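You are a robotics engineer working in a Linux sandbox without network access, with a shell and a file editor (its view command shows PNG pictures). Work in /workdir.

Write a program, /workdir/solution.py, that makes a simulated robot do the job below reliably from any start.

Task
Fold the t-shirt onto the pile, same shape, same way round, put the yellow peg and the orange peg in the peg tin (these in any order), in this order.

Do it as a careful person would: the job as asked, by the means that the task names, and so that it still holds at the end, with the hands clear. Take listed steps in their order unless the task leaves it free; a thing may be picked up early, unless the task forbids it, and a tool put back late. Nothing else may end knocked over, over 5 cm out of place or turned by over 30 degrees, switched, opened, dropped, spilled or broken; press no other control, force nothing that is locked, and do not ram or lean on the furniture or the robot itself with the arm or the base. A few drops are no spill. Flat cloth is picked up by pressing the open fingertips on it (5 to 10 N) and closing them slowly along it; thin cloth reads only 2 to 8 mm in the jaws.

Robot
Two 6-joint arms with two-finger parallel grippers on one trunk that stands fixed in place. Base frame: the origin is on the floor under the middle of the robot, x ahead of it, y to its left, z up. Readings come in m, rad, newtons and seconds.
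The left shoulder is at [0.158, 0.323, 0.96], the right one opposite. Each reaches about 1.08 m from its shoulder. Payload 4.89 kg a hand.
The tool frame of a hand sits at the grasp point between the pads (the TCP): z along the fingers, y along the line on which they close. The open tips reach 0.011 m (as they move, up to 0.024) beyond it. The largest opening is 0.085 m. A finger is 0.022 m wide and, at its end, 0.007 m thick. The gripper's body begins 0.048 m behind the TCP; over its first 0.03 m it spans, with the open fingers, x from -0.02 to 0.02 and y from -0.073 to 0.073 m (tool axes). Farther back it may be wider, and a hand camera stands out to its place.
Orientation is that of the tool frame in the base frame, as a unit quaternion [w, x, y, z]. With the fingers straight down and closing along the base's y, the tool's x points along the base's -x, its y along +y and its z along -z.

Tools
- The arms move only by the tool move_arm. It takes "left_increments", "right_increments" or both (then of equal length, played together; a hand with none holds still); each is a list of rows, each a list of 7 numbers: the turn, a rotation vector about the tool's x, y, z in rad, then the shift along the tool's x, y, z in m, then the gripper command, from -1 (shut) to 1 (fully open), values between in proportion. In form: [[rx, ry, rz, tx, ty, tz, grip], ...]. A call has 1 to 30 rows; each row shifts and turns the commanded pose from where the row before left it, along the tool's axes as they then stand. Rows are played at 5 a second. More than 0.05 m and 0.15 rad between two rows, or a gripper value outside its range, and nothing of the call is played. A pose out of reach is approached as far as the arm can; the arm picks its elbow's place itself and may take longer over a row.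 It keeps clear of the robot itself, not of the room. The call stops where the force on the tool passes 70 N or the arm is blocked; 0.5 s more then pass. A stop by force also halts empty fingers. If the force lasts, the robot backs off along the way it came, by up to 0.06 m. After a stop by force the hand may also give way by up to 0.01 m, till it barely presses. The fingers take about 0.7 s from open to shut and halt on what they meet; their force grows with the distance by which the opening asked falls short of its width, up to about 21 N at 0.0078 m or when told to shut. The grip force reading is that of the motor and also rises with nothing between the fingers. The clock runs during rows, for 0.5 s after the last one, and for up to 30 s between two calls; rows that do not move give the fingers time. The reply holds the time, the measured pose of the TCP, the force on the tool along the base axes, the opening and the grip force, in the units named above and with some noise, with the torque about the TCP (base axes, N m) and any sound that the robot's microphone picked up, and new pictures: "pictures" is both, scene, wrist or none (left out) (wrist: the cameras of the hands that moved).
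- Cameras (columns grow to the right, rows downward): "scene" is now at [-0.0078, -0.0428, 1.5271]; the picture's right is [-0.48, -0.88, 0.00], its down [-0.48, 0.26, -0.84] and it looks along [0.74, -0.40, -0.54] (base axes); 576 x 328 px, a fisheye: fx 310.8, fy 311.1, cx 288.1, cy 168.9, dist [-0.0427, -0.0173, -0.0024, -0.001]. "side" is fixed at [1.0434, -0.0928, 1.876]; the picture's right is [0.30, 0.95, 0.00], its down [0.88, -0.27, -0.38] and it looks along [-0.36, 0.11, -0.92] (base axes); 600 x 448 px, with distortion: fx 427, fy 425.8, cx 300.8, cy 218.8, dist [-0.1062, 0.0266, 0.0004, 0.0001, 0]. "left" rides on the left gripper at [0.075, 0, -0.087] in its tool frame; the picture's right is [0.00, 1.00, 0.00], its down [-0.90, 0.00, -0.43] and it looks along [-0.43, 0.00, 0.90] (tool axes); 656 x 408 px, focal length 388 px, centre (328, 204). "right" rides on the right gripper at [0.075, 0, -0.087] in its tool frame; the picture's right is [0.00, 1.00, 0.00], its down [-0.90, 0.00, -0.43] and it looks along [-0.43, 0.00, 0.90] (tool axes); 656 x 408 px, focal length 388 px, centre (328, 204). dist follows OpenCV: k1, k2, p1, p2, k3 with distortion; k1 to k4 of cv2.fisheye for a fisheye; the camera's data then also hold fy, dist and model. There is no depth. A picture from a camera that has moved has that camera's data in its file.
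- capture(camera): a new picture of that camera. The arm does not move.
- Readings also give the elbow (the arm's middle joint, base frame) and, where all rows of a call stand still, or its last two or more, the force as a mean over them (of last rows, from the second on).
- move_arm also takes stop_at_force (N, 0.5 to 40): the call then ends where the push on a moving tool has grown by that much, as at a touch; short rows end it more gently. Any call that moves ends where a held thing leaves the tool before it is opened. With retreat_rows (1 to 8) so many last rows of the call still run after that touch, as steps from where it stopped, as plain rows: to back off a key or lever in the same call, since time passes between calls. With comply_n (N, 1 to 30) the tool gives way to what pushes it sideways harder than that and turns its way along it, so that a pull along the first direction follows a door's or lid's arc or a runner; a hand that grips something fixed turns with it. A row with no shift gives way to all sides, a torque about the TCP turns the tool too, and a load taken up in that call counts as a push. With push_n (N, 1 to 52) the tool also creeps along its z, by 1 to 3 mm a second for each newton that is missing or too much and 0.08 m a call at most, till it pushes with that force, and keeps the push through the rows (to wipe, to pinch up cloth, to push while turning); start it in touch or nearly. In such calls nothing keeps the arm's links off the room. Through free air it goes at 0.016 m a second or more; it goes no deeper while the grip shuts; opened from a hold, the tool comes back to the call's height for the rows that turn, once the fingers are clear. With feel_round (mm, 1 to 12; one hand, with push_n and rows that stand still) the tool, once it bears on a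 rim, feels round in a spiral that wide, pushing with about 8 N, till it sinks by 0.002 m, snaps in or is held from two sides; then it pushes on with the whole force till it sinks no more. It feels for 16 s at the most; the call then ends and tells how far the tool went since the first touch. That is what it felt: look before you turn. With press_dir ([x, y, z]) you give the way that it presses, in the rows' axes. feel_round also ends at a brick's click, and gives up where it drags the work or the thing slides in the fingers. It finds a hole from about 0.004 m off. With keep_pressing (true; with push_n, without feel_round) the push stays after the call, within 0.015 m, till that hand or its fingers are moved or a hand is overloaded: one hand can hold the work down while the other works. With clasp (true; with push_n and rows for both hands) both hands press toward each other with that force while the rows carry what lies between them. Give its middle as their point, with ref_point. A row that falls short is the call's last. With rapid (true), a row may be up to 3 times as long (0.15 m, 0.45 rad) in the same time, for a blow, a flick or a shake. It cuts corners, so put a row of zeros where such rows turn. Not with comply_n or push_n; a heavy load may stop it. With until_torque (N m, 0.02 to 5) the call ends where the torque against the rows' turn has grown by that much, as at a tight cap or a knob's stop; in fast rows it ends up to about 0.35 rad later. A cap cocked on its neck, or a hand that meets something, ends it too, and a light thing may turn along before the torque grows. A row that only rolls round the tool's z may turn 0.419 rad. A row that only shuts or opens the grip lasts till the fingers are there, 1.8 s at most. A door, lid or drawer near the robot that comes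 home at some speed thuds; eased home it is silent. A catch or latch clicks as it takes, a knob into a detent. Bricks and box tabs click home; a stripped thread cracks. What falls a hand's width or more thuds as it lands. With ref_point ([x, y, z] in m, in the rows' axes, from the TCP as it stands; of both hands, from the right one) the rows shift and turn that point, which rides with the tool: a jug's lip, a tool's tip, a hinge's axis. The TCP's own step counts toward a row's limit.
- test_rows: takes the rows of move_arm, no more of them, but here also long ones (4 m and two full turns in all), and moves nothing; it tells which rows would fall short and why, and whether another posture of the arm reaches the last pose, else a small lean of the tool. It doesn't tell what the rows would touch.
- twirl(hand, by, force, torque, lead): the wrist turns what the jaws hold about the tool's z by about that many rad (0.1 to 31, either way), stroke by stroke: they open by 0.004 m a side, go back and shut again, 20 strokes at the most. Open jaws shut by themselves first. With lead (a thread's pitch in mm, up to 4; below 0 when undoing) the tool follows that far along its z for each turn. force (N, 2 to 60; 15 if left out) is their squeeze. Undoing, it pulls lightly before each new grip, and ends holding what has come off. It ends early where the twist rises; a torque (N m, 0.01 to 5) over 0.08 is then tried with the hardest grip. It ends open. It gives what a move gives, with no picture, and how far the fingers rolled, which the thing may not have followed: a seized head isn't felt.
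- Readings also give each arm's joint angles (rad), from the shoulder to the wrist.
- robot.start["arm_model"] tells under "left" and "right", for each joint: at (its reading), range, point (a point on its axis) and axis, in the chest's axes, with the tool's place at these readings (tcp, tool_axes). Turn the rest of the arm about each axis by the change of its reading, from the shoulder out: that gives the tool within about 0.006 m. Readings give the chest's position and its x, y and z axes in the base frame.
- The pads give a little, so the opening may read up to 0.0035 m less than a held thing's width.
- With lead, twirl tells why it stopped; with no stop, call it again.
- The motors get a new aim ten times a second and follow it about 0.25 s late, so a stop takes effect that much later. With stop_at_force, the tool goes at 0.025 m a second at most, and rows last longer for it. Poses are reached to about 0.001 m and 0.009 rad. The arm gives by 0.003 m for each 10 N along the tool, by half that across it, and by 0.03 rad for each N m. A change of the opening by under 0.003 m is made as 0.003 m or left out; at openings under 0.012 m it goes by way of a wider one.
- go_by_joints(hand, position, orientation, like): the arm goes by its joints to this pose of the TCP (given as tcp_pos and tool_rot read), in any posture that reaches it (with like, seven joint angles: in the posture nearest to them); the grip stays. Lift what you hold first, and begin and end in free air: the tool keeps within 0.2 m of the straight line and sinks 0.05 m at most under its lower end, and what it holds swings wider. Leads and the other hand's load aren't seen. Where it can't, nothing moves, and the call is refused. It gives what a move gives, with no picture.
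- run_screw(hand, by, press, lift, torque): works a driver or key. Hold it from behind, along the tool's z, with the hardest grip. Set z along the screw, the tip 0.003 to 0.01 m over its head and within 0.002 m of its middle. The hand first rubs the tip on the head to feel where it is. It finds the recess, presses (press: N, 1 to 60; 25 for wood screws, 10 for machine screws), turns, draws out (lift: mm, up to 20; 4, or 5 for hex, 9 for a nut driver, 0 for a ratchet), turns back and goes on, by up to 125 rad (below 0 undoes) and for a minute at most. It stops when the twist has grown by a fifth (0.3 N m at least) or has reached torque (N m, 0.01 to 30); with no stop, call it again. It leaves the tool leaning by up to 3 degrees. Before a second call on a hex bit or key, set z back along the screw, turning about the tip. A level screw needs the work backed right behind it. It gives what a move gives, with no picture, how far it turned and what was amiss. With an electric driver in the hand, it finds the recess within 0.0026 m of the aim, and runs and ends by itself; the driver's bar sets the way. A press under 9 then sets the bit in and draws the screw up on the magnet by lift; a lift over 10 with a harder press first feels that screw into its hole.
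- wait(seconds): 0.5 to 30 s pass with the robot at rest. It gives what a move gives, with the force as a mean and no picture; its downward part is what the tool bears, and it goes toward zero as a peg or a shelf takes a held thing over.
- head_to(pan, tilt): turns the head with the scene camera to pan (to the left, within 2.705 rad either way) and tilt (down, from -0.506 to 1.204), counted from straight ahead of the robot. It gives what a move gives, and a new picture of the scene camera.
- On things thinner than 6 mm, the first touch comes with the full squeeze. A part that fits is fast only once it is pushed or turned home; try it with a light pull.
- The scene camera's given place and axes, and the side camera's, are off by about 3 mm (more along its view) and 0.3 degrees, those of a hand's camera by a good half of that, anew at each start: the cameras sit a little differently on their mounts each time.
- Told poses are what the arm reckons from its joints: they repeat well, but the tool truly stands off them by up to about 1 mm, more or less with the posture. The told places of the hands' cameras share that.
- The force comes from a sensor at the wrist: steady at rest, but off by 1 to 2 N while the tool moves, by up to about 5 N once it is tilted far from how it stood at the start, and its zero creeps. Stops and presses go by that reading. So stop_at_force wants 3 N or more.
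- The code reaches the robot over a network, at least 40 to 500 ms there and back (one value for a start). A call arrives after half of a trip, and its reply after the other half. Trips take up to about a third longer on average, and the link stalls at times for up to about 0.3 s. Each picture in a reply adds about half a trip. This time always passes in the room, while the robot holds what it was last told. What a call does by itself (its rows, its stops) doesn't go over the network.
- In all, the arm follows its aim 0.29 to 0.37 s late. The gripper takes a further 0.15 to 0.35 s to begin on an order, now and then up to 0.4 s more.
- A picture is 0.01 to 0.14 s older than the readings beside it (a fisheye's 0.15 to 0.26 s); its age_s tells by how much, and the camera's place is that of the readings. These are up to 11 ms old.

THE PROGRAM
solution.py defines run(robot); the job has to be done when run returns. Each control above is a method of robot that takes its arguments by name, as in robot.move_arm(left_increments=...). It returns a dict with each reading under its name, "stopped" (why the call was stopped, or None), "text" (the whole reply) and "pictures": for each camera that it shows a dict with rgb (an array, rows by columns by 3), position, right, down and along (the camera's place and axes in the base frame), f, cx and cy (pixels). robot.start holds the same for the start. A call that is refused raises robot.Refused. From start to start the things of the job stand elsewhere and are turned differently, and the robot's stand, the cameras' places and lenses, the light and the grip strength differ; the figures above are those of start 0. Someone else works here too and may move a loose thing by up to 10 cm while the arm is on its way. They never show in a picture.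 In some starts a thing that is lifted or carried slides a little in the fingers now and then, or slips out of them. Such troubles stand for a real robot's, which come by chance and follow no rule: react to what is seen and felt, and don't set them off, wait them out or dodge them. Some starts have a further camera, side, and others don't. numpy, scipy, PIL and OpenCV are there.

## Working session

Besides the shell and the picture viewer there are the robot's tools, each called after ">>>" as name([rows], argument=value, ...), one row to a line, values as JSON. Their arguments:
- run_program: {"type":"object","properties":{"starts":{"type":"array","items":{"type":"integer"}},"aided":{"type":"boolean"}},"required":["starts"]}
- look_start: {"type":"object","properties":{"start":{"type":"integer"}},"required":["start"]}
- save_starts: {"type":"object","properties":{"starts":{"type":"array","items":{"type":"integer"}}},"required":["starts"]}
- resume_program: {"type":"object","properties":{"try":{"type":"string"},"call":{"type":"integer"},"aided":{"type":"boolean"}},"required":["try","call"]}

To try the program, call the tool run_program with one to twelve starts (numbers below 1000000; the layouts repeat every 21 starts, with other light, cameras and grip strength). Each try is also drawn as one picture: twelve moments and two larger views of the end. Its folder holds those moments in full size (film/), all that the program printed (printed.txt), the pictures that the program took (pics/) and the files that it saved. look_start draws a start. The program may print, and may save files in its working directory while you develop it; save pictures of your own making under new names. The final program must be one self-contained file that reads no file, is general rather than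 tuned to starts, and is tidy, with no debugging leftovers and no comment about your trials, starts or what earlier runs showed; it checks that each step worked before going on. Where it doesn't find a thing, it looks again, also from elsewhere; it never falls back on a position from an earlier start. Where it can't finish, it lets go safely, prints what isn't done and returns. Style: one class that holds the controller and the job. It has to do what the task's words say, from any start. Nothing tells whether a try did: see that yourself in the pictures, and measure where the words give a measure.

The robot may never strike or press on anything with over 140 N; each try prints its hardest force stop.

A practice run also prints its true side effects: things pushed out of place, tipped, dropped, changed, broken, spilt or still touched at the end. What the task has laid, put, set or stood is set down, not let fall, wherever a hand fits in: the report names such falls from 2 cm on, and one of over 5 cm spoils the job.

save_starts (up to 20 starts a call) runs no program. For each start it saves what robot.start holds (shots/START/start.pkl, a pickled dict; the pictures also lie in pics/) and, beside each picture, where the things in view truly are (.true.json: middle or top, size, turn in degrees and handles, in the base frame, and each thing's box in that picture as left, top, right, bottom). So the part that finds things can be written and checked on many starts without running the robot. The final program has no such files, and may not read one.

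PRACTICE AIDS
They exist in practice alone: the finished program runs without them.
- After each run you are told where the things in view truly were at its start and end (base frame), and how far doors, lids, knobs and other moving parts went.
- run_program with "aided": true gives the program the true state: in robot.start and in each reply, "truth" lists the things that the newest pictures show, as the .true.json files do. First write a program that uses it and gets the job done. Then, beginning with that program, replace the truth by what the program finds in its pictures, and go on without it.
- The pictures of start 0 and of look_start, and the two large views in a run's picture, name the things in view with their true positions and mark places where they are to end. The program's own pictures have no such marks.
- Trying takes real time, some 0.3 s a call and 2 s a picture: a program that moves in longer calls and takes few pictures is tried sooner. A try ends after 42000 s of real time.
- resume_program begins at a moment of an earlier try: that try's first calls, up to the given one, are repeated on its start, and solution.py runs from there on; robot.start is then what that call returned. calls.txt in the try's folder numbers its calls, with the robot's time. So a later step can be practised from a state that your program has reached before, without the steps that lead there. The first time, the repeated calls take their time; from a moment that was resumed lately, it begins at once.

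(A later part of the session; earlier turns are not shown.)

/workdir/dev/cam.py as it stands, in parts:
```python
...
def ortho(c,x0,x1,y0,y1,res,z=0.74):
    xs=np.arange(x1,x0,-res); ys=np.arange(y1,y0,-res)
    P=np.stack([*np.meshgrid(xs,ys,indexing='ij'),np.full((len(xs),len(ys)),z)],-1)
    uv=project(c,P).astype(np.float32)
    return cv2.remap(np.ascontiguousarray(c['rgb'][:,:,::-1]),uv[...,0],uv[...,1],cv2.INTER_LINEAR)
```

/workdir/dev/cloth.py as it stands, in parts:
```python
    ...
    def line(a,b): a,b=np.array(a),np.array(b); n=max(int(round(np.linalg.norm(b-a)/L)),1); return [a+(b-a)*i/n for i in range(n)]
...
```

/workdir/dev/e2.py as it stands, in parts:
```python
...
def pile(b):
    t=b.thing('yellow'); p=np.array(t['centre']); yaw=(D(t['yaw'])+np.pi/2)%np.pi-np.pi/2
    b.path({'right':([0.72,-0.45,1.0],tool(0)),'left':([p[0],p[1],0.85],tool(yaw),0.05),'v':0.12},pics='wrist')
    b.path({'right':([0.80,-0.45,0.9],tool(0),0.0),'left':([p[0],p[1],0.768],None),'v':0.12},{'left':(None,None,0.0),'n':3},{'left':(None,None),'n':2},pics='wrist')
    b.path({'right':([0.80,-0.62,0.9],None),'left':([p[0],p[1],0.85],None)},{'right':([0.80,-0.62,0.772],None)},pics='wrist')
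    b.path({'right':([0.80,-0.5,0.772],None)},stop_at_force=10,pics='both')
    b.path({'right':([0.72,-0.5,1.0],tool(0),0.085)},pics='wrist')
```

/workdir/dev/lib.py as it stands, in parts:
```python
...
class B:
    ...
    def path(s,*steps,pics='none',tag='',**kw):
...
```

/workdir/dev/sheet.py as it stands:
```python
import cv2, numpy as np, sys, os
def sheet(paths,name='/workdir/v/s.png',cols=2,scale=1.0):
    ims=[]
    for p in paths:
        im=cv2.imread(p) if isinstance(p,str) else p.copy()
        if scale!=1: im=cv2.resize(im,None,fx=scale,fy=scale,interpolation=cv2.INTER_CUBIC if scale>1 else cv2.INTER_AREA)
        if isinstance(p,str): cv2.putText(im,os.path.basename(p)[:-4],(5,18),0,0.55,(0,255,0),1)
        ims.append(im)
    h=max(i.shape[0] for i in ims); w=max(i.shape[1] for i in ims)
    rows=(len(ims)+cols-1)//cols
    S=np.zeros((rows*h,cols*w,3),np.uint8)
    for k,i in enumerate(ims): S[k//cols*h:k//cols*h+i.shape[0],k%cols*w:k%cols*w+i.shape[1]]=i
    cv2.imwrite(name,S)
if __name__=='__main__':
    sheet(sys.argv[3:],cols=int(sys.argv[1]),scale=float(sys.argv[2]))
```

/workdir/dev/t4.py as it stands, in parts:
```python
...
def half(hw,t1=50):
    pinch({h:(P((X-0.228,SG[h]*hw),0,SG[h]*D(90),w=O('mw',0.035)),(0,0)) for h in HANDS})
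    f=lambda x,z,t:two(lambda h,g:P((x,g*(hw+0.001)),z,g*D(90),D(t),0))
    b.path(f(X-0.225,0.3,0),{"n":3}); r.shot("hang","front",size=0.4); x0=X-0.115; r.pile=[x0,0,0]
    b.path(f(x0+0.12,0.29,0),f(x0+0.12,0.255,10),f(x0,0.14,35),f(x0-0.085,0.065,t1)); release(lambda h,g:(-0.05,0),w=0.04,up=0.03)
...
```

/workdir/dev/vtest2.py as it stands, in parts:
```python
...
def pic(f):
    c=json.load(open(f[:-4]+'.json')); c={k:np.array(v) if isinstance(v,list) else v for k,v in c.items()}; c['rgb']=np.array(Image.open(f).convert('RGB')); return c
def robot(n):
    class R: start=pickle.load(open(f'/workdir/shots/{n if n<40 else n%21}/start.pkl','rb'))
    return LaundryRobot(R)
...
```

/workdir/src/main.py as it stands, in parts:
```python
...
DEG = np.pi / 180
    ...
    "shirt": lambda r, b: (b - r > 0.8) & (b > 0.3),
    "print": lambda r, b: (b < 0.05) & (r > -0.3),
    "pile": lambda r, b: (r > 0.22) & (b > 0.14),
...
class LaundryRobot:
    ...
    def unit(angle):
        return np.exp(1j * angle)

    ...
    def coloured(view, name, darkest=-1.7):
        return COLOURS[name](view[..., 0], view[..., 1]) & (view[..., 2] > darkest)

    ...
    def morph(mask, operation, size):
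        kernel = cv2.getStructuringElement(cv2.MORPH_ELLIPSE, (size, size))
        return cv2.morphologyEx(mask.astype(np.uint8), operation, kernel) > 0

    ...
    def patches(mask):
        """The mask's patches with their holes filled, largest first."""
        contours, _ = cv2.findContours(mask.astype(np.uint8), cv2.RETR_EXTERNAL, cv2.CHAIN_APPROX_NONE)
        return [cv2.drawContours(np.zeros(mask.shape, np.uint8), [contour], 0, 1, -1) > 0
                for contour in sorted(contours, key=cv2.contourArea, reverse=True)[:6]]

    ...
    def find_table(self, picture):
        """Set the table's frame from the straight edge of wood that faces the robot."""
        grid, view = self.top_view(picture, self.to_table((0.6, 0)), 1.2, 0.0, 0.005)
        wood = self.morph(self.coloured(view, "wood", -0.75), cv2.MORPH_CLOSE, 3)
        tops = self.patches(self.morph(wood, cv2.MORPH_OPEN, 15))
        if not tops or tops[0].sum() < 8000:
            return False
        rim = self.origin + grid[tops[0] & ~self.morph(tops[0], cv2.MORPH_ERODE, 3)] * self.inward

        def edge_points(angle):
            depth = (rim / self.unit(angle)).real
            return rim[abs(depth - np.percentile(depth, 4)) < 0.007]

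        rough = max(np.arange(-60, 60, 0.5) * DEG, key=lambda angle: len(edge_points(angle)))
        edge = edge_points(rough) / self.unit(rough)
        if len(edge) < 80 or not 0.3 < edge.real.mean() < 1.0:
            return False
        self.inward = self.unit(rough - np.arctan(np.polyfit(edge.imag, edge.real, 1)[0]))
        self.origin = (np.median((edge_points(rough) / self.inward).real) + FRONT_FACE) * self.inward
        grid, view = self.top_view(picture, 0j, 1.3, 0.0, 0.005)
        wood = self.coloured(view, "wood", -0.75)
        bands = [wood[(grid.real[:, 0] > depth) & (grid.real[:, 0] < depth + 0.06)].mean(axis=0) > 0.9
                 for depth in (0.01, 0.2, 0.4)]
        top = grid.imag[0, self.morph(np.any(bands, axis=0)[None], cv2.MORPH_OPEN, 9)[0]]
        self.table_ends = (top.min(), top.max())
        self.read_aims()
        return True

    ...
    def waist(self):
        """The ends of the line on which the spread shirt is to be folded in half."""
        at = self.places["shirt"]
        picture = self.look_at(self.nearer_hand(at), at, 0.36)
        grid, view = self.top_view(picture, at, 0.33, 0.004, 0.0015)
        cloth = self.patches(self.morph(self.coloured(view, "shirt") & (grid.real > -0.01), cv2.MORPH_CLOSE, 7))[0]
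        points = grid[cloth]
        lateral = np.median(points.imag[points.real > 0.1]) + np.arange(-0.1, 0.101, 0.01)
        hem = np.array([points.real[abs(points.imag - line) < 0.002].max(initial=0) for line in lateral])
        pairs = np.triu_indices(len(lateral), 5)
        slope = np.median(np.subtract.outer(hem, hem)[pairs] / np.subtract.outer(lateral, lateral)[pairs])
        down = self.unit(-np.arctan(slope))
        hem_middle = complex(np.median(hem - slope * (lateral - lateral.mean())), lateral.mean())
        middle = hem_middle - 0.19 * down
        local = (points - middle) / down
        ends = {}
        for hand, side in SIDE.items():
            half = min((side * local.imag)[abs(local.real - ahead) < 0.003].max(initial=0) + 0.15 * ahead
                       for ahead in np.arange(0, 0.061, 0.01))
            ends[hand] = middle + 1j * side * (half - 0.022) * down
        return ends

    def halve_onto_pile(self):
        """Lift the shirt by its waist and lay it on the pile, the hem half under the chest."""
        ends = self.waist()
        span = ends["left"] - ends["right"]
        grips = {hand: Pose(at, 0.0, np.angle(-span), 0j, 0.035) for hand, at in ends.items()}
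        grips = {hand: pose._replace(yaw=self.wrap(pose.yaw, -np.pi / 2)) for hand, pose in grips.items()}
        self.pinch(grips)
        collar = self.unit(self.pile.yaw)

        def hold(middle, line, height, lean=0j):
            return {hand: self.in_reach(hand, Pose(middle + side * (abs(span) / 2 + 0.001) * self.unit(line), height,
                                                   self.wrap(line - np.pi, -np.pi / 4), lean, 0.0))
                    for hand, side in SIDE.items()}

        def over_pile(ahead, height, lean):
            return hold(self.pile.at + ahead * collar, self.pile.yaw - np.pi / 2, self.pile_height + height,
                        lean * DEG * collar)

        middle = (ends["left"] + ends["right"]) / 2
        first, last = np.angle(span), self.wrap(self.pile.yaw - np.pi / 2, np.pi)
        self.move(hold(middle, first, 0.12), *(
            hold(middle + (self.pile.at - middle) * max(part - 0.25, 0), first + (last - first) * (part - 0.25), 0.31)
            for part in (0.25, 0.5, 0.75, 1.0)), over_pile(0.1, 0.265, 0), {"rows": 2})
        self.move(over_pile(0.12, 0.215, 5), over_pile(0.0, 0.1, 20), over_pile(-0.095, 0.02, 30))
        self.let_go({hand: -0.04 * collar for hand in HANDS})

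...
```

View /workdir/v/a.png

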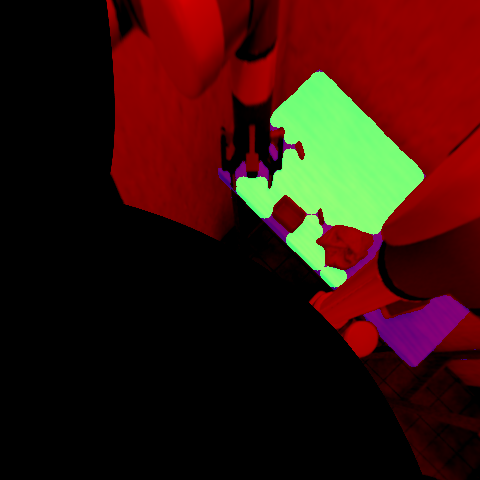

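```bash
cd /workdir; python - <<'E'
s=open('src/main.py').read()
def between(a,b,new):
    global s
    i=s.index(a); j=s.index(b,i); s=s[:i]+new+s[j:]
between('''        tops = self.patches(self.morph(wood, cv2.MORPH_OPEN, 15))''','''        rough = max(''','''        top = np.any([np.zeros_like(wood)] + [patch for patch in self.patches(self.morph(wood, cv2.MORPH_OPEN, 7))
                                              if patch.sum() > 2500], axis=0)
        if top.sum() < 8000:
            return False
        inner = self.origin + grid[top][::10] * self.inward
        rim = self.origin + grid[top & ~self.morph(top, cv2.MORPH_ERODE, 3)] * self.inward

        def edge_points(angle):
            depth = (rim / self.unit(angle)).real
            lines = np.percentile((inner / self.unit(angle)).real, 8) - np.arange(0, 0.2, 0.004)
            near = abs(depth - lines[:, None]) < 0.007
            return rim[near[near.sum(axis=1).argmax()]]

''')
open('src/main.py','w').write(s)
E
time python dev/vtest2.py | cut -c1-50 | paste - - ; cat v/many.txt; tail -n 22 v/m00.txt v/m01.txt
```

```text
 0 True edge 0.696 ang  -0.0 ends -0.94 0.46 | shi	 1 True edge 0.595 ang   0.2 ends -0.90 0.50 | shi
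 2 True edge 0.603 ang   0.2 ends -0.96 0.45 | shi	 3 True edge 0.700 ang   0.5 ends -0.76 0.64 | shi
 4 True edge 0.696 ang  -0.1 ends -0.74 0.66 | shi	 5 True edge 0.707 ang  -0.5 ends -0.81 0.62 | shi
 6 True edge 0.702 ang  -0.2 ends -0.85 0.56 | shi	 7 True edge 0.655 ang   0.1 ends -0.91 0.51 | shi
 8 True edge 0.652 ang  -0.2 ends -0.88 0.51 | shi	 9 True edge 0.594 ang -44.7 ends -0.65 0.76 | shi
10 True edge 0.596 ang  -0.4 ends -0.74 0.66 | shi	11 True edge 0.651 ang   0.0 ends -0.81 0.60 | shi
12 True edge 0.605 ang   0.1 ends -0.77 0.64 | shi	13 True edge 0.746 ang   0.0 ends -0.80 0.61 | shi
14 True edge 0.607 ang  -0.8 ends -0.75 0.66 | shi	15 True edge 0.696 ang  -0.0 ends -0.95 0.47 | shi
16 True edge 0.645 ang   0.2 ends -0.94 0.46 | shi	17 True edge 0.700 ang   0.3 ends -0.76 0.66 | shi
18 True edge 0.596 ang   0.2 ends -0.85 0.56 | shi	19 True edge 0.606 ang   0.0 ends -0.90 0.51 | shi
20 True edge 0.602 ang  -0.2 ends -0.91 0.50 | shi	21 True edge 0.701 ang  -0.4 ends -0.95 0.47 | shi
22 True edge 0.594 ang  -0.4 ends -0.89 0.51 | shi	23 True edge 0.600 ang  -0.2 ends -0.95 0.45 | shi
24 True edge 0.696 ang  -0.5 ends -0.75 0.66 | shi	25 True edge 0.701 ang   0.5 ends -0.77 0.64 | shi
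26 True edge 0.696 ang  -0.2 ends -0.81 0.60 | shi	27 True edge 0.715 ang  -0.2 ends -0.86 0.56 | shi
28 True edge 0.656 ang  -0.0 ends -0.90 0.51 | shi	29 True edge 0.656 ang  -0.3 ends -0.90 0.51 | shi
30 True edge 0.595 ang -44.9 ends -0.65 0.75 | shi	31 True edge 0.598 ang  -0.2 ends -0.75 0.66 | shi
32 True edge 0.651 ang  -0.2 ends -0.80 0.61 | shi	33 True edge 0.606 ang   0.1 ends -0.75 0.66 | shi
34 True edge 0.741 ang  -0.1 ends -0.80 0.61 | shi	35 True edge 0.597 ang  -0.2 ends -0.75 0.65 | shi
36 True edge 0.696 ang  -0.1 ends -0.96 0.45 | shi	37 True edge 0.655 ang  -0.6 ends -0.80 0.47 | shi
38 True edge 0.693 ang  -0.2 ends -0.75 0.66 | shi	39 True edge 0.599 ang  -0.3 ends -0.84 0.56 | shi
 0 True edge 0.694 ang  -0.3 ends -0.94 0.46 | shi	 3 True edge 0.696 ang   0.0 ends -0.76 0.65 | shi
 8 True edge 0.652 ang  -0.2 ends -0.89 0.51 | shi	 9 True edge 0.594 ang -44.8 ends -0.65 0.75 | shi
13 True edge 0.751 ang   0.1 ends -0.80 0.61 | shi	14 True edge 0.604 ang  -0.3 ends -0.75 0.66 | shi
17 True edge 0.701 ang   0.3 ends -0.75 0.66 | shi	19 True edge 0.606 ang  -0.0 ends -0.90 0.51 | shi
==> v/m00.txt <==

==> v/m01.txt <==
[21] peg yellow peg 0.16+0.45j -> 0.20+0.48j True
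[31] peg orange peg 0.20+0.27j -> 0.25+0.39j True
[44] tin 0.09+0.42j
[44] spread
  ? m2 right at 0.31-0.00j z0.37 spare 0.014 q6 46 lean 59
[63] push 0.219-0.430j 0 -> 0.236-0.271j -58 diff 0.75 dir 90 got 0.233-0.278j -58
  ? push_pile right at 0.36-0.22j z0.01 spare -0.002 q6 21 lean 25
[70] push 0.237-0.278j -58 -> 0.138-0.340j -81 diff 0.47 dir -90 got 0.144-0.333j -81
[77] push 0.147-0.332j -81 -> 0.110-0.190j -90 diff 0.42 dir -180 got 0.112-0.200j -90
[79] halve
[96] tuck
[107] tuck
[125] push 0.115-0.199j -90 -> 0.219-0.430j 0 diff 0.70 dir 0 got 0.210-0.423j 0
[140] tin 0.08+0.29j
[152] peg yellow peg 0.20+0.48j -> 0.08+0.31j True
[166] peg orange peg 0.25+0.39j -> 0.09+0.27j True
end 169 cloth 125 [-0.005  0.007  0.002] {'tin': '-0.000-0.000j', 'yellow': '-0.019-0.014j', 'orange': '0.018+0.013j'}
real	0m12.152s
user	0m10.837s
sys	0m1.308s
```

```bash
cd /workdir; for i in $(seq 60); do pgrep -f w1.py >/dev/null || break; sleep 5; done; sleep 2; cat v/many.txt; tail -n 22 v/m00.txt; python dev/sheet.py 1 1 v/m0[01].png
```

```text
[21] peg orange peg 0.27+0.33j -> 0.33+0.36j True
[32] tin 0.21+0.32j
[32] spread
[50] push 0.219-0.420j 24 -> 0.196-0.332j 9 diff 0.32 dir 90 got 0.192-0.341j 10
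[56] push 0.196-0.341j 10 -> 0.279-0.327j -2 diff 0.25 dir 0 got 0.270-0.329j -1
[64] push 0.274-0.329j -1 -> 0.269-0.429j -28 diff 0.45 dir -90 got 0.265-0.419j -27
[72] push 0.270-0.419j -27 -> 0.110-0.285j -90 diff 0.63 dir -180 got 0.117-0.293j -90
[75] halve
[92] tuck
[104] tuck
[122] push 0.121-0.293j -90 -> 0.255-0.536j 8 diff 0.65 dir 0 got 0.246-0.531j 8
[129] push 0.247-0.531j 11 -> 0.219-0.420j 24 diff 0.14 dir 90 got 0.215-0.430j 24
[142] tin 0.21+0.15j
[154] peg yellow peg 0.09+0.41j -> 0.22+0.17j True
[167] peg orange peg 0.33+0.36j -> 0.20+0.13j True
end 170 cloth 137 [ 0.001 -0.01  -0.006] {'tin': '0.000+0.000j', 'yellow': '0.019+0.014j', 'orange': '-0.017-0.014j'}
```

View /workdir/v/s.png

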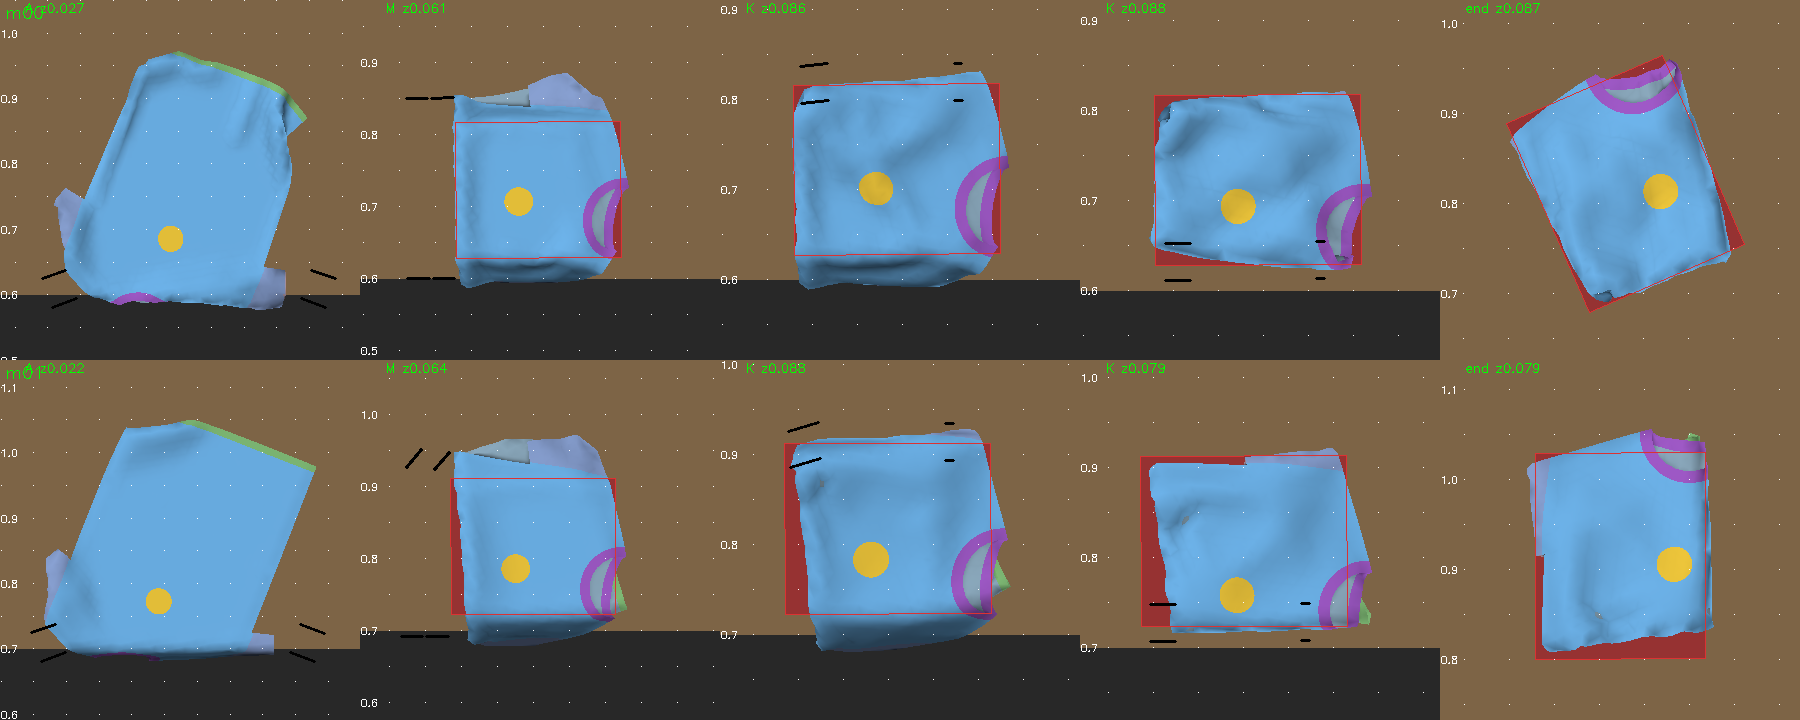

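```bash
cd /workdir; ls runs/006_start{10,31,3,24}/pics | grep -E '00[3-5]_right.png|:' ; python - <<'E'
s=open('src/main.py').read()
def rep(a,b):
    global s
    assert s.count(a)==1,a
    s=s.replace(a,b)
rep('''    "print": lambda r, b: (b < 0.05) & (r > -0.3),''','''    "print": lambda r, b: (b < 0.15) & (r > -0.3),''')
rep('''        """The ends of the line on which the spread shirt is to be folded in half."""''','''        """The line on which the spread shirt is to be halved: its ends, and the print's offset from its middle."""''')
rep('''        points = grid[cloth]
''','''        points = grid[cloth]
        prints = self.patches(self.morph(self.coloured(view, "print") & cloth, cv2.MORPH_CLOSE, 5))
        if not prints or prints[0].sum() < 200:
            raise RuntimeError("the shirt does not lie face up")
''')
rep('''        return ends

''','''        return ends, ((grid[prints[0]].mean() - (ends["left"] + ends["right"]) / 2) / down).imag

''')
rep('''        ends = self.waist()
''','''        ends, offset = self.waist()
''')
rep('''            return hold(self.pile.at + ahead * collar, self.pile.yaw - np.pi / 2, self.pile_height + height,
                        lean * DEG * collar)''','''            return hold(self.pile.at + (ahead + 1j * offset) * collar, self.pile.yaw - np.pi / 2,
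                        self.pile_height + height, lean * DEG * collar)''')
open('src/main.py','w').write(s)
E
cat > /tmp/a.py <<'E'
import sys; sys.path[:0]=['/workdir/dev']
from vtest2 import *; import cam
out=[]
for n,e in((10,.6),(31,.6),(12,.6),(3,.7),(24,.7)):
    f=[g for g in sorted(glob.glob(f'runs/006_start{n}/pics/*_right.png')) if int(g.split('/')[-1][:3])>1][0]
    p=pic(f); L=robot(n); L.origin=e+0j; L.places['shirt']=0.14-0.05j; L.look_at=lambda *a:p
    ends,off=L.waist(); print(f,ends,off)
    im=cam.ortho(p,e-0.1,e+0.42,-0.32,0.24,0.0013,0.744); px=lambda a:(int((0.24-a.imag)/0.0013),int((0.42-a.real)/0.0013))
    cv2.line(im,px(ends['left']),px(ends['right']),(0,0,255),1); m=(ends['left']+ends['right'])/2; d=ends['left']-ends['right']; d/=abs(d); cv2.line(im,px(m+off*d-0.2j*d),px(m+off*d+0.2j*d),(0,255,0),1); out.append(im)
out.append(out[0]*0); cv2.imwrite('v/a.png',np.vstack([np.hstack(out[:3]),np.hstack(out[3:])]))
E
python /tmp/a.py
```

```text
runs/006_start10/pics:
003_right.png
005_right.png
runs/006_start24/pics:
003_right.png
005_right.png
runs/006_start3/pics:
003_right.png
runs/006_start31/pics:
003_right.png
005_right.pngTraceback (most recent call last):
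  File "/tmp/a.py", line 7, in <module>
    ends,off=L.waist(); print(f,ends,off)
             ~~~~~~~^^
  File "/workdir/src/main.py", line 711, in waist
    raise RuntimeError("the shirt does not lie face up")
RuntimeError: the shirt does not lie face up
```

View /workdir/v/a.png

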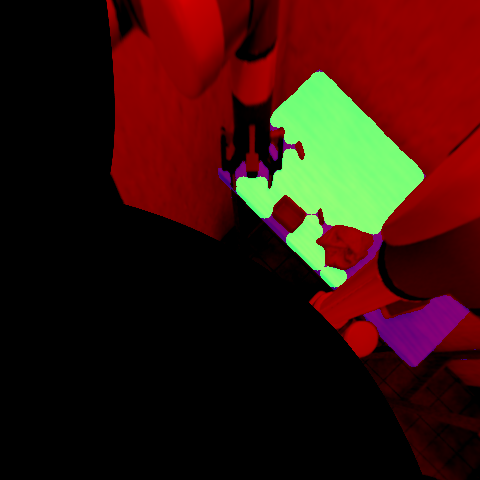

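```bash
cd /workdir; cat > /tmp/a.py <<'E'
import sys; sys.path[:0]=['/workdir/dev']
from vtest2 import *; import cam
out=[]
for n,e in((10,.6),(31,.6),(12,.6),(3,.7),(24,.7)):
    f=f'runs/006_start{n}/pics/003_right.png'
    p=pic(f); L=robot(n); L.origin=e+0j; L.places['shirt']=0.14-0.05j; L.look_at=lambda *a:p
    im=cam.ortho(p,e-0.1,e+0.42,-0.32,0.24,0.0013,0.744); px=lambda a:(int((0.24-a.imag)/0.0013),int((0.42-a.real)/0.0013))
    try:
        ends,off=L.waist(); print(f,ends,off)
        cv2.line(im,px(ends['left']),px(ends['right']),(0,0,255),1); m=(ends['left']+ends['right'])/2; d=ends['left']-ends['right']; d/=abs(d); cv2.line(im,px(m+off*d-0.2j*d),px(m+off*d+0.2j*d),(0,255,0),1)
    except RuntimeError as x: print(x)
    out.append(im)
out.append(out[0]*0); cv2.imwrite('v/a.png',np.vstack([np.hstack(out[:3]),np.hstack(out[3:])]))
E
python /tmp/a.py
```

```text
the shirt does not lie face up
the shirt does not lie face up
the shirt does not lie face up
the shirt does not lie face up
the shirt does not lie face upTraceback (most recent call last):
  File "/tmp/a.py", line 13, in <module>
    out.append(out[0]*0); cv2.imwrite('v/a.png',np.vstack([np.hstack(out[:3]),np.hstack(out[3:])]))
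                                                                              ~~~~~~~~~^^^^^^^^^
    return _nx.concatenate(arrs, 1, dtype=dtype, casting=casting)
           ~~~~~~~~~~~~~~~^^^^^^^^^^^^^^^^^^^^^^^^^^^^^^^^^^^^^^^
ValueError: all the input array dimensions except for the concatenation axis must match exactly, but along dimension 0, the array at index 0 has size 400 and the array at index 2 has size 401
```

View /workdir/v/a.png

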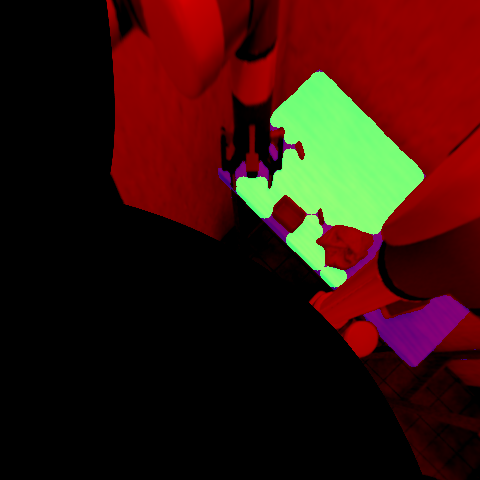

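```bash
cd /workdir; sed -i 's/out.append(im)/out.append(im[:400,:430])/' /tmp/a.py; python /tmp/a.py && python dev/sheet.py 3 0.7 runs/006_start{10,31,12,3,24}/pics/003_right.png
```

```text
the shirt does not lie face up
the shirt does not lie face up
the shirt does not lie face up
the shirt does not lie face up
the shirt does not lie face up
```

View /workdir/v/a.png

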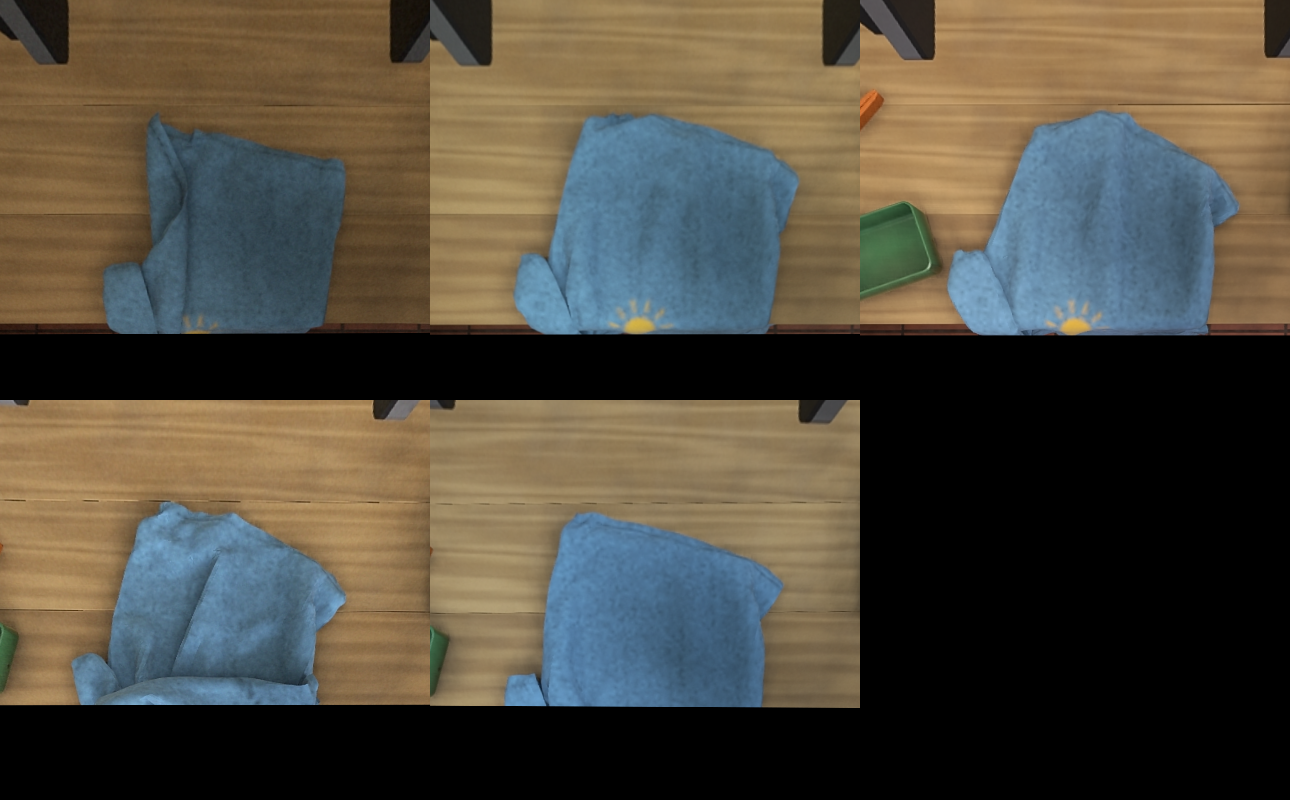

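```bash
cd /workdir; for n in 10 31 12 3 24; do echo == $n; head -1 runs/006_start$n/printed.txt; grep -A3 -E 'lay A|lay B|corners in' runs/006_start$n/printed.txt | grep -vE '^--' | cut -c1-230 | head -14; done
```

```text
== 10
{'edge': 0.6, 'yc': -0.06, 'pile': (0.815, -0.455, 15), 'dz': 0.0, 'swing': 0, 'one': 0}
[18.6 | 1523] move_arm lay A (22 rows R) l: p[0.58 0.3  0.97] F[ 0.4 -0.6  0.3] o0.0851 g0.0 r: p[ 0.68  -0.059  1.15 ] F[-0.2 -0.1  0.1] o0.0851 g0.0
     0.778 [[0.8, -0.199, 0.742], [0.864, 0.038, 0.756], [0.674, 0.06, 0.764], [0.61, -0.196, 0.586]] 0.48 [0.573, 0.032, 0.589]
   ! stopped in row 29 (left hand): the held thing left the tool; the commanded pose is now the measured one
[25.1 | 1941] move_arm pinch B (29 rows R) l: p[0.834 0.086 1.244] F[ 0.4 -1.3 -1. ] o0.0 g6.0 r: p[ 0.834 -0.206  1.244] F[ 0.5  1.7 -1.3] o0.0033 g8.2
[29.8 | 2110] move_arm lay B (18 rows) l: p[0.64  0.085 0.782] F[-0.7 -0.1 -0.4] o0.0 g5.6 r: p[ 0.641 -0.205  0.781] F[ 0.2  0.6 -0.2] o0.0033 g7.1
     0.781 [[0.654, -0.184, 0.757], [0.762, -0.164, 0.742], [0.993, -0.1, 0.741], [0.854, -0.214, 0.741]] 0.36 [1.058, -0.161, 0.771]
[34.2 | 2261] move_arm corners in (14 rows R) l: p[0.581 0.3   0.97 ] F[ 0.5 -0.1 -0.2] o0.0848 g0.1 r: p[ 0.759 -0.06   1.17 ] F[ 0.1  0.3 -0.1] o0.0851 g0.1
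     0.792 [[0.642, -0.096, 0.746], [0.761, -0.163, 0.742], [0.993, -0.1, 0.741], [0.851, -0.214, 0.741]] 0.35 [1.057, -0.166, 0.768]
left sleeve u 0.014960915834291117 v 0.08019049848543022
right sleeve u 0.07486118028382537 v 0.183695761708002
== 31
{'edge': 0.6, 'yc': -0.06, 'pile': (0.815, -0.455, 15), 'dz': 0.05, 'swing': 1, 'one': 1}
[20.1 | 1635] move_arm lay A (22 rows R) l: p[0.58  0.298 0.97 ] F[ 0.1 -0.1  0.4] o0.085 g0.1 r: p[ 0.68  -0.061  1.151] F[ 0.1 -0.3 -0.9] o0.085 g0.0
     0.767 [[0.779, -0.229, 0.742], [0.865, -0.002, 0.742], [0.687, 0.097, 0.76], [0.587, -0.216, 0.603]] 0.58 [0.578, 0.023, 0.604]
   ! stopped in row 29 (left hand): the held thing left the tool; the commanded pose is now the measured one
[26.9 | 2010] move_arm pinch B (29 rows R) l: p[0.683 0.085 1.245] F[-0.7  1.4  0.1] o0.0 g19.2 r: p[ 0.684 -0.207  1.245] F[-0.8 -0.3 -1.2] o0.0039 g41.7
[32.2 | 2189] move_arm lay B (14 rows R) l: p[0.64  0.087 0.782] F[ 0.4 -0.4  0.4] o0.0 g33.6 r: p[ 0.64  -0.205  0.781] F[-0.2 -1.2  0.5] o0.0035 g41.4
     0.778 [[0.639, -0.188, 0.759], [0.755, -0.151, 0.741], [1.059, -0.178, 0.749], [0.823, -0.218, 0.741]] 0.38 [1.013, -0.281, 0.742]
[36.9 | 2444] move_arm corners in (14 rows R) l: p[0.58  0.301 0.97 ] F[ 0.2 -0.4  0. ] o0.085 g0.0 r: p[ 0.76 -0.06  1.17] F[-0.7 -0.6  0.5] o0.0846 g0.0
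     0.792 [[0.634, -0.097, 0.748], [0.753, -0.121, 0.741], [1.053, -0.187, 0.749], [0.807, -0.201, 0.741]] 0.38 [0.981, -0.295, 0.742]
left sleeve u 0.0991864941283485 v 0.012603560402765742
right sleeve u 0.007339394227424549 v 0.19421063214646347
== 12
{'edge': 0.6, 'yc': -0.07, 'pile': (0.83, -0.43, -10), 'dz': 0.08, 'swing': 2, 'one': 0}
[17.7 | 1471] move_arm lay A (22 rows R) l: p[0.58  0.291 0.97 ] F[0.9 0.2 0.1] o0.0846 g0.1 r: p[ 0.68  -0.069  1.15 ] F[ 0.   0.3 -0.3] o0.085 g0.1
     0.772 [[0.745, -0.245, 0.742], [0.83, -0.031, 0.742], [0.692, 0.082, 0.757], [0.584, -0.222, 0.586]] 0.56 [0.58, 0.024, 0.602]
[24.3 | 1854] move_arm pinch B (29 rows R) l: p[0.684 0.076 1.244] F[3.1 3.6 2.1] o0.0043 g4.4 r: p[ 0.684 -0.216  1.244] F[-0.7  0.2 -2.2] o0.0 g0.3
     1.254 [[0.77, 0.016, 1.036], [0.709, 0.051, 1.178], [0.723, 0.111, 0.933], [0.671, -0.034, 0.845]] 0.15 [0.7, 0.037, 0.866]
[28.5 | 2063] move_arm lay B (16 rows R) l: p[0.64  0.074 0.781] F[0.6 0.4 1. ] o0.0043 g4.3 r: p[ 0.64  -0.215  0.781] F[-0.1  0.3 -0.2] o0.0 g0.4
     0.8 [[0.837, 0.017, 0.753], [0.69, 0.048, 0.76], [0.916, 0.146, 0.746], [0.993, -0.093, 0.743]] 0.45 [0.991, 0.082, 0.756]
[32.6 | 2159] move_arm corners in (14 rows R) l: p[0.58  0.29  0.969] F[0.  0.4 0.9] o0.085 g0.1 r: p[ 0.76 -0.07  1.17] F[ 0.  -0.3  0.3] o0.0846 g0.1
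     0.796 [[0.818, 0.001, 0.751], [0.68, -0.017, 0.773], [0.865, 0.165, 0.749], [0.987, -0.089, 0.744]] 0.43 [0.972, 0.087, 0.756]
left sleeve u 0.09537615826625188 v 0.042588953243719904
right sleeve u 0.12254655374933109 v 0.0890536295678197
== 3
{'edge': 0.7, 'yc': -0.04, 'pile': (0.93, -0.41, -4), 'dz': 0.05, 'swing': 1, 'one': 0}
[19.2 | 1563] move_arm lay A (22 rows R) l: p[0.68 0.32 0.97] F[0.2 0.1 0.1] o0.0853 g0.1 r: p[ 0.779 -0.04   1.151] F[-0.4  0.1 -1.3] o0.0853 g0.0
     0.816 [[0.855, -0.201, 0.741], [0.967, 0.025, 0.742], [0.785, 0.12, 0.756], [0.726, -0.152, 0.744]] 0.51 [0.718, 0.071, 0.764]
[26.2 | 1934] move_arm pinch B (30 rows R) l: p[0.782 0.103 1.245] F[ -1.4 -10.2   1.3] o0.0052 g15.3 r: p[ 0.783 -0.182  1.246] F[-1.7  8.7 -4.2] o0.0039 g25.1
     1.258 [[0.817, -0.169, 1.232], [0.807, 0.093, 1.224], [0.783, 0.133, 0.922], [0.793, -0.19, 0.932]] 0.14 [0.818, -0.037, 0.864]
[31.2 | 2151] move_arm lay B (14 rows R) l: p[0.74  0.102 0.785] F[ 1.9 -9.7  1.5] o0.0052 g15.4 r: p[ 0.741 -0.182  0.784] F[ 0.2  7.9 -1.2] o0.0039 g24.8
     0.784 [[0.752, -0.158, 0.758], [0.751, 0.086, 0.758], [0.928, 0.107, 0.741], [0.874, -0.192, 0.741]] 0.57 [1.048, -0.046, 0.742]
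[35.3 | 2360] move_arm corners in (14 rows R) l: p[0.679 0.32  0.97 ] F[-0.2  0.3 -0.1] o0.0848 g0.1 r: p[ 0.856 -0.041  1.17 ] F[-0.4 -0.2 -1.7] o0.0853 g0.0
     0.79 [[0.733, -0.074, 0.751], [0.74, -0.007, 0.753], [0.928, 0.107, 0.741], [0.874, -0.192, 0.741]] 0.54 [1.048, -0.046, 0.742]
left sleeve u 0.12066065776737876 v 0.12292422951192646
right sleeve u 0.11932382708191955 v 0.17115605354649016
== 24
{'edge': 0.7, 'yc': -0.04, 'pile': (0.93, -0.41, -4), 'dz': 0.025, 'swing': 2, 'one': 1}
[19.1 | 1623] move_arm lay A (22 rows R) l: p[0.68  0.32  0.971] F[ 0.4  0.  -0.4] o0.0848 g0.2 r: p[ 0.779 -0.04   1.15 ] F[ 0.3 -0.1  0.8] o0.0852 g0.2
     0.771 [[0.881, -0.21, 0.742], [0.966, 0.041, 0.742], [0.75, 0.104, 0.771], [0.713, -0.207, 0.593]] 0.54 [0.691, 0.034, 0.58]
[25.9 | 2007] move_arm pinch B (29 rows R) l: p[0.782 0.103 1.245] F[-3.4 -7.3 -1.6] o0.004 g39.5 r: p[ 0.782 -0.182  1.245] F[1.3 6.8 5. ] o0.0028 g39.6
     1.25 [[0.812, -0.168, 1.228], [0.813, 0.095, 1.227], [0.823, 0.097, 0.908], [0.746, -0.176, 0.919]] 0.16 [0.795, -0.032, 0.839]
[30.0 | 2151] move_arm lay B (15 rows R) l: p[0.74  0.102 0.785] F[ -1.2 -11.2   0. ] o0.004 g39.9 r: p[ 0.739 -0.181  0.784] F[-0.5  8.4  1.6] o0.0028 g40.0
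     0.779 [[0.748, -0.16, 0.755], [0.752, 0.085, 0.759], [1.002, 0.127, 0.744], [0.98, -0.232, 0.748]] 0.7 [1.102, -0.032, 0.742]
[34.4 | 2373] move_arm corners in (14 rows R) l: p[0.68  0.32  0.971] F[ 0.3  0.2 -0.1] o0.0852 g0.0 r: p[ 0.857 -0.042  1.169] F[ 1.1 -1.2  2. ] o0.0848 g0.1
     0.779 [[0.731, -0.071, 0.755], [0.74, -0.009, 0.758], [1.002, 0.127, 0.744], [0.98, -0.232, 0.748]] 0.64 [1.102, -0.032, 0.742]
left sleeve u 0.13114442501143486 v 0.09650634325128098
right sleeve u 0.16728997595414213 v 0.12633552702234654
```

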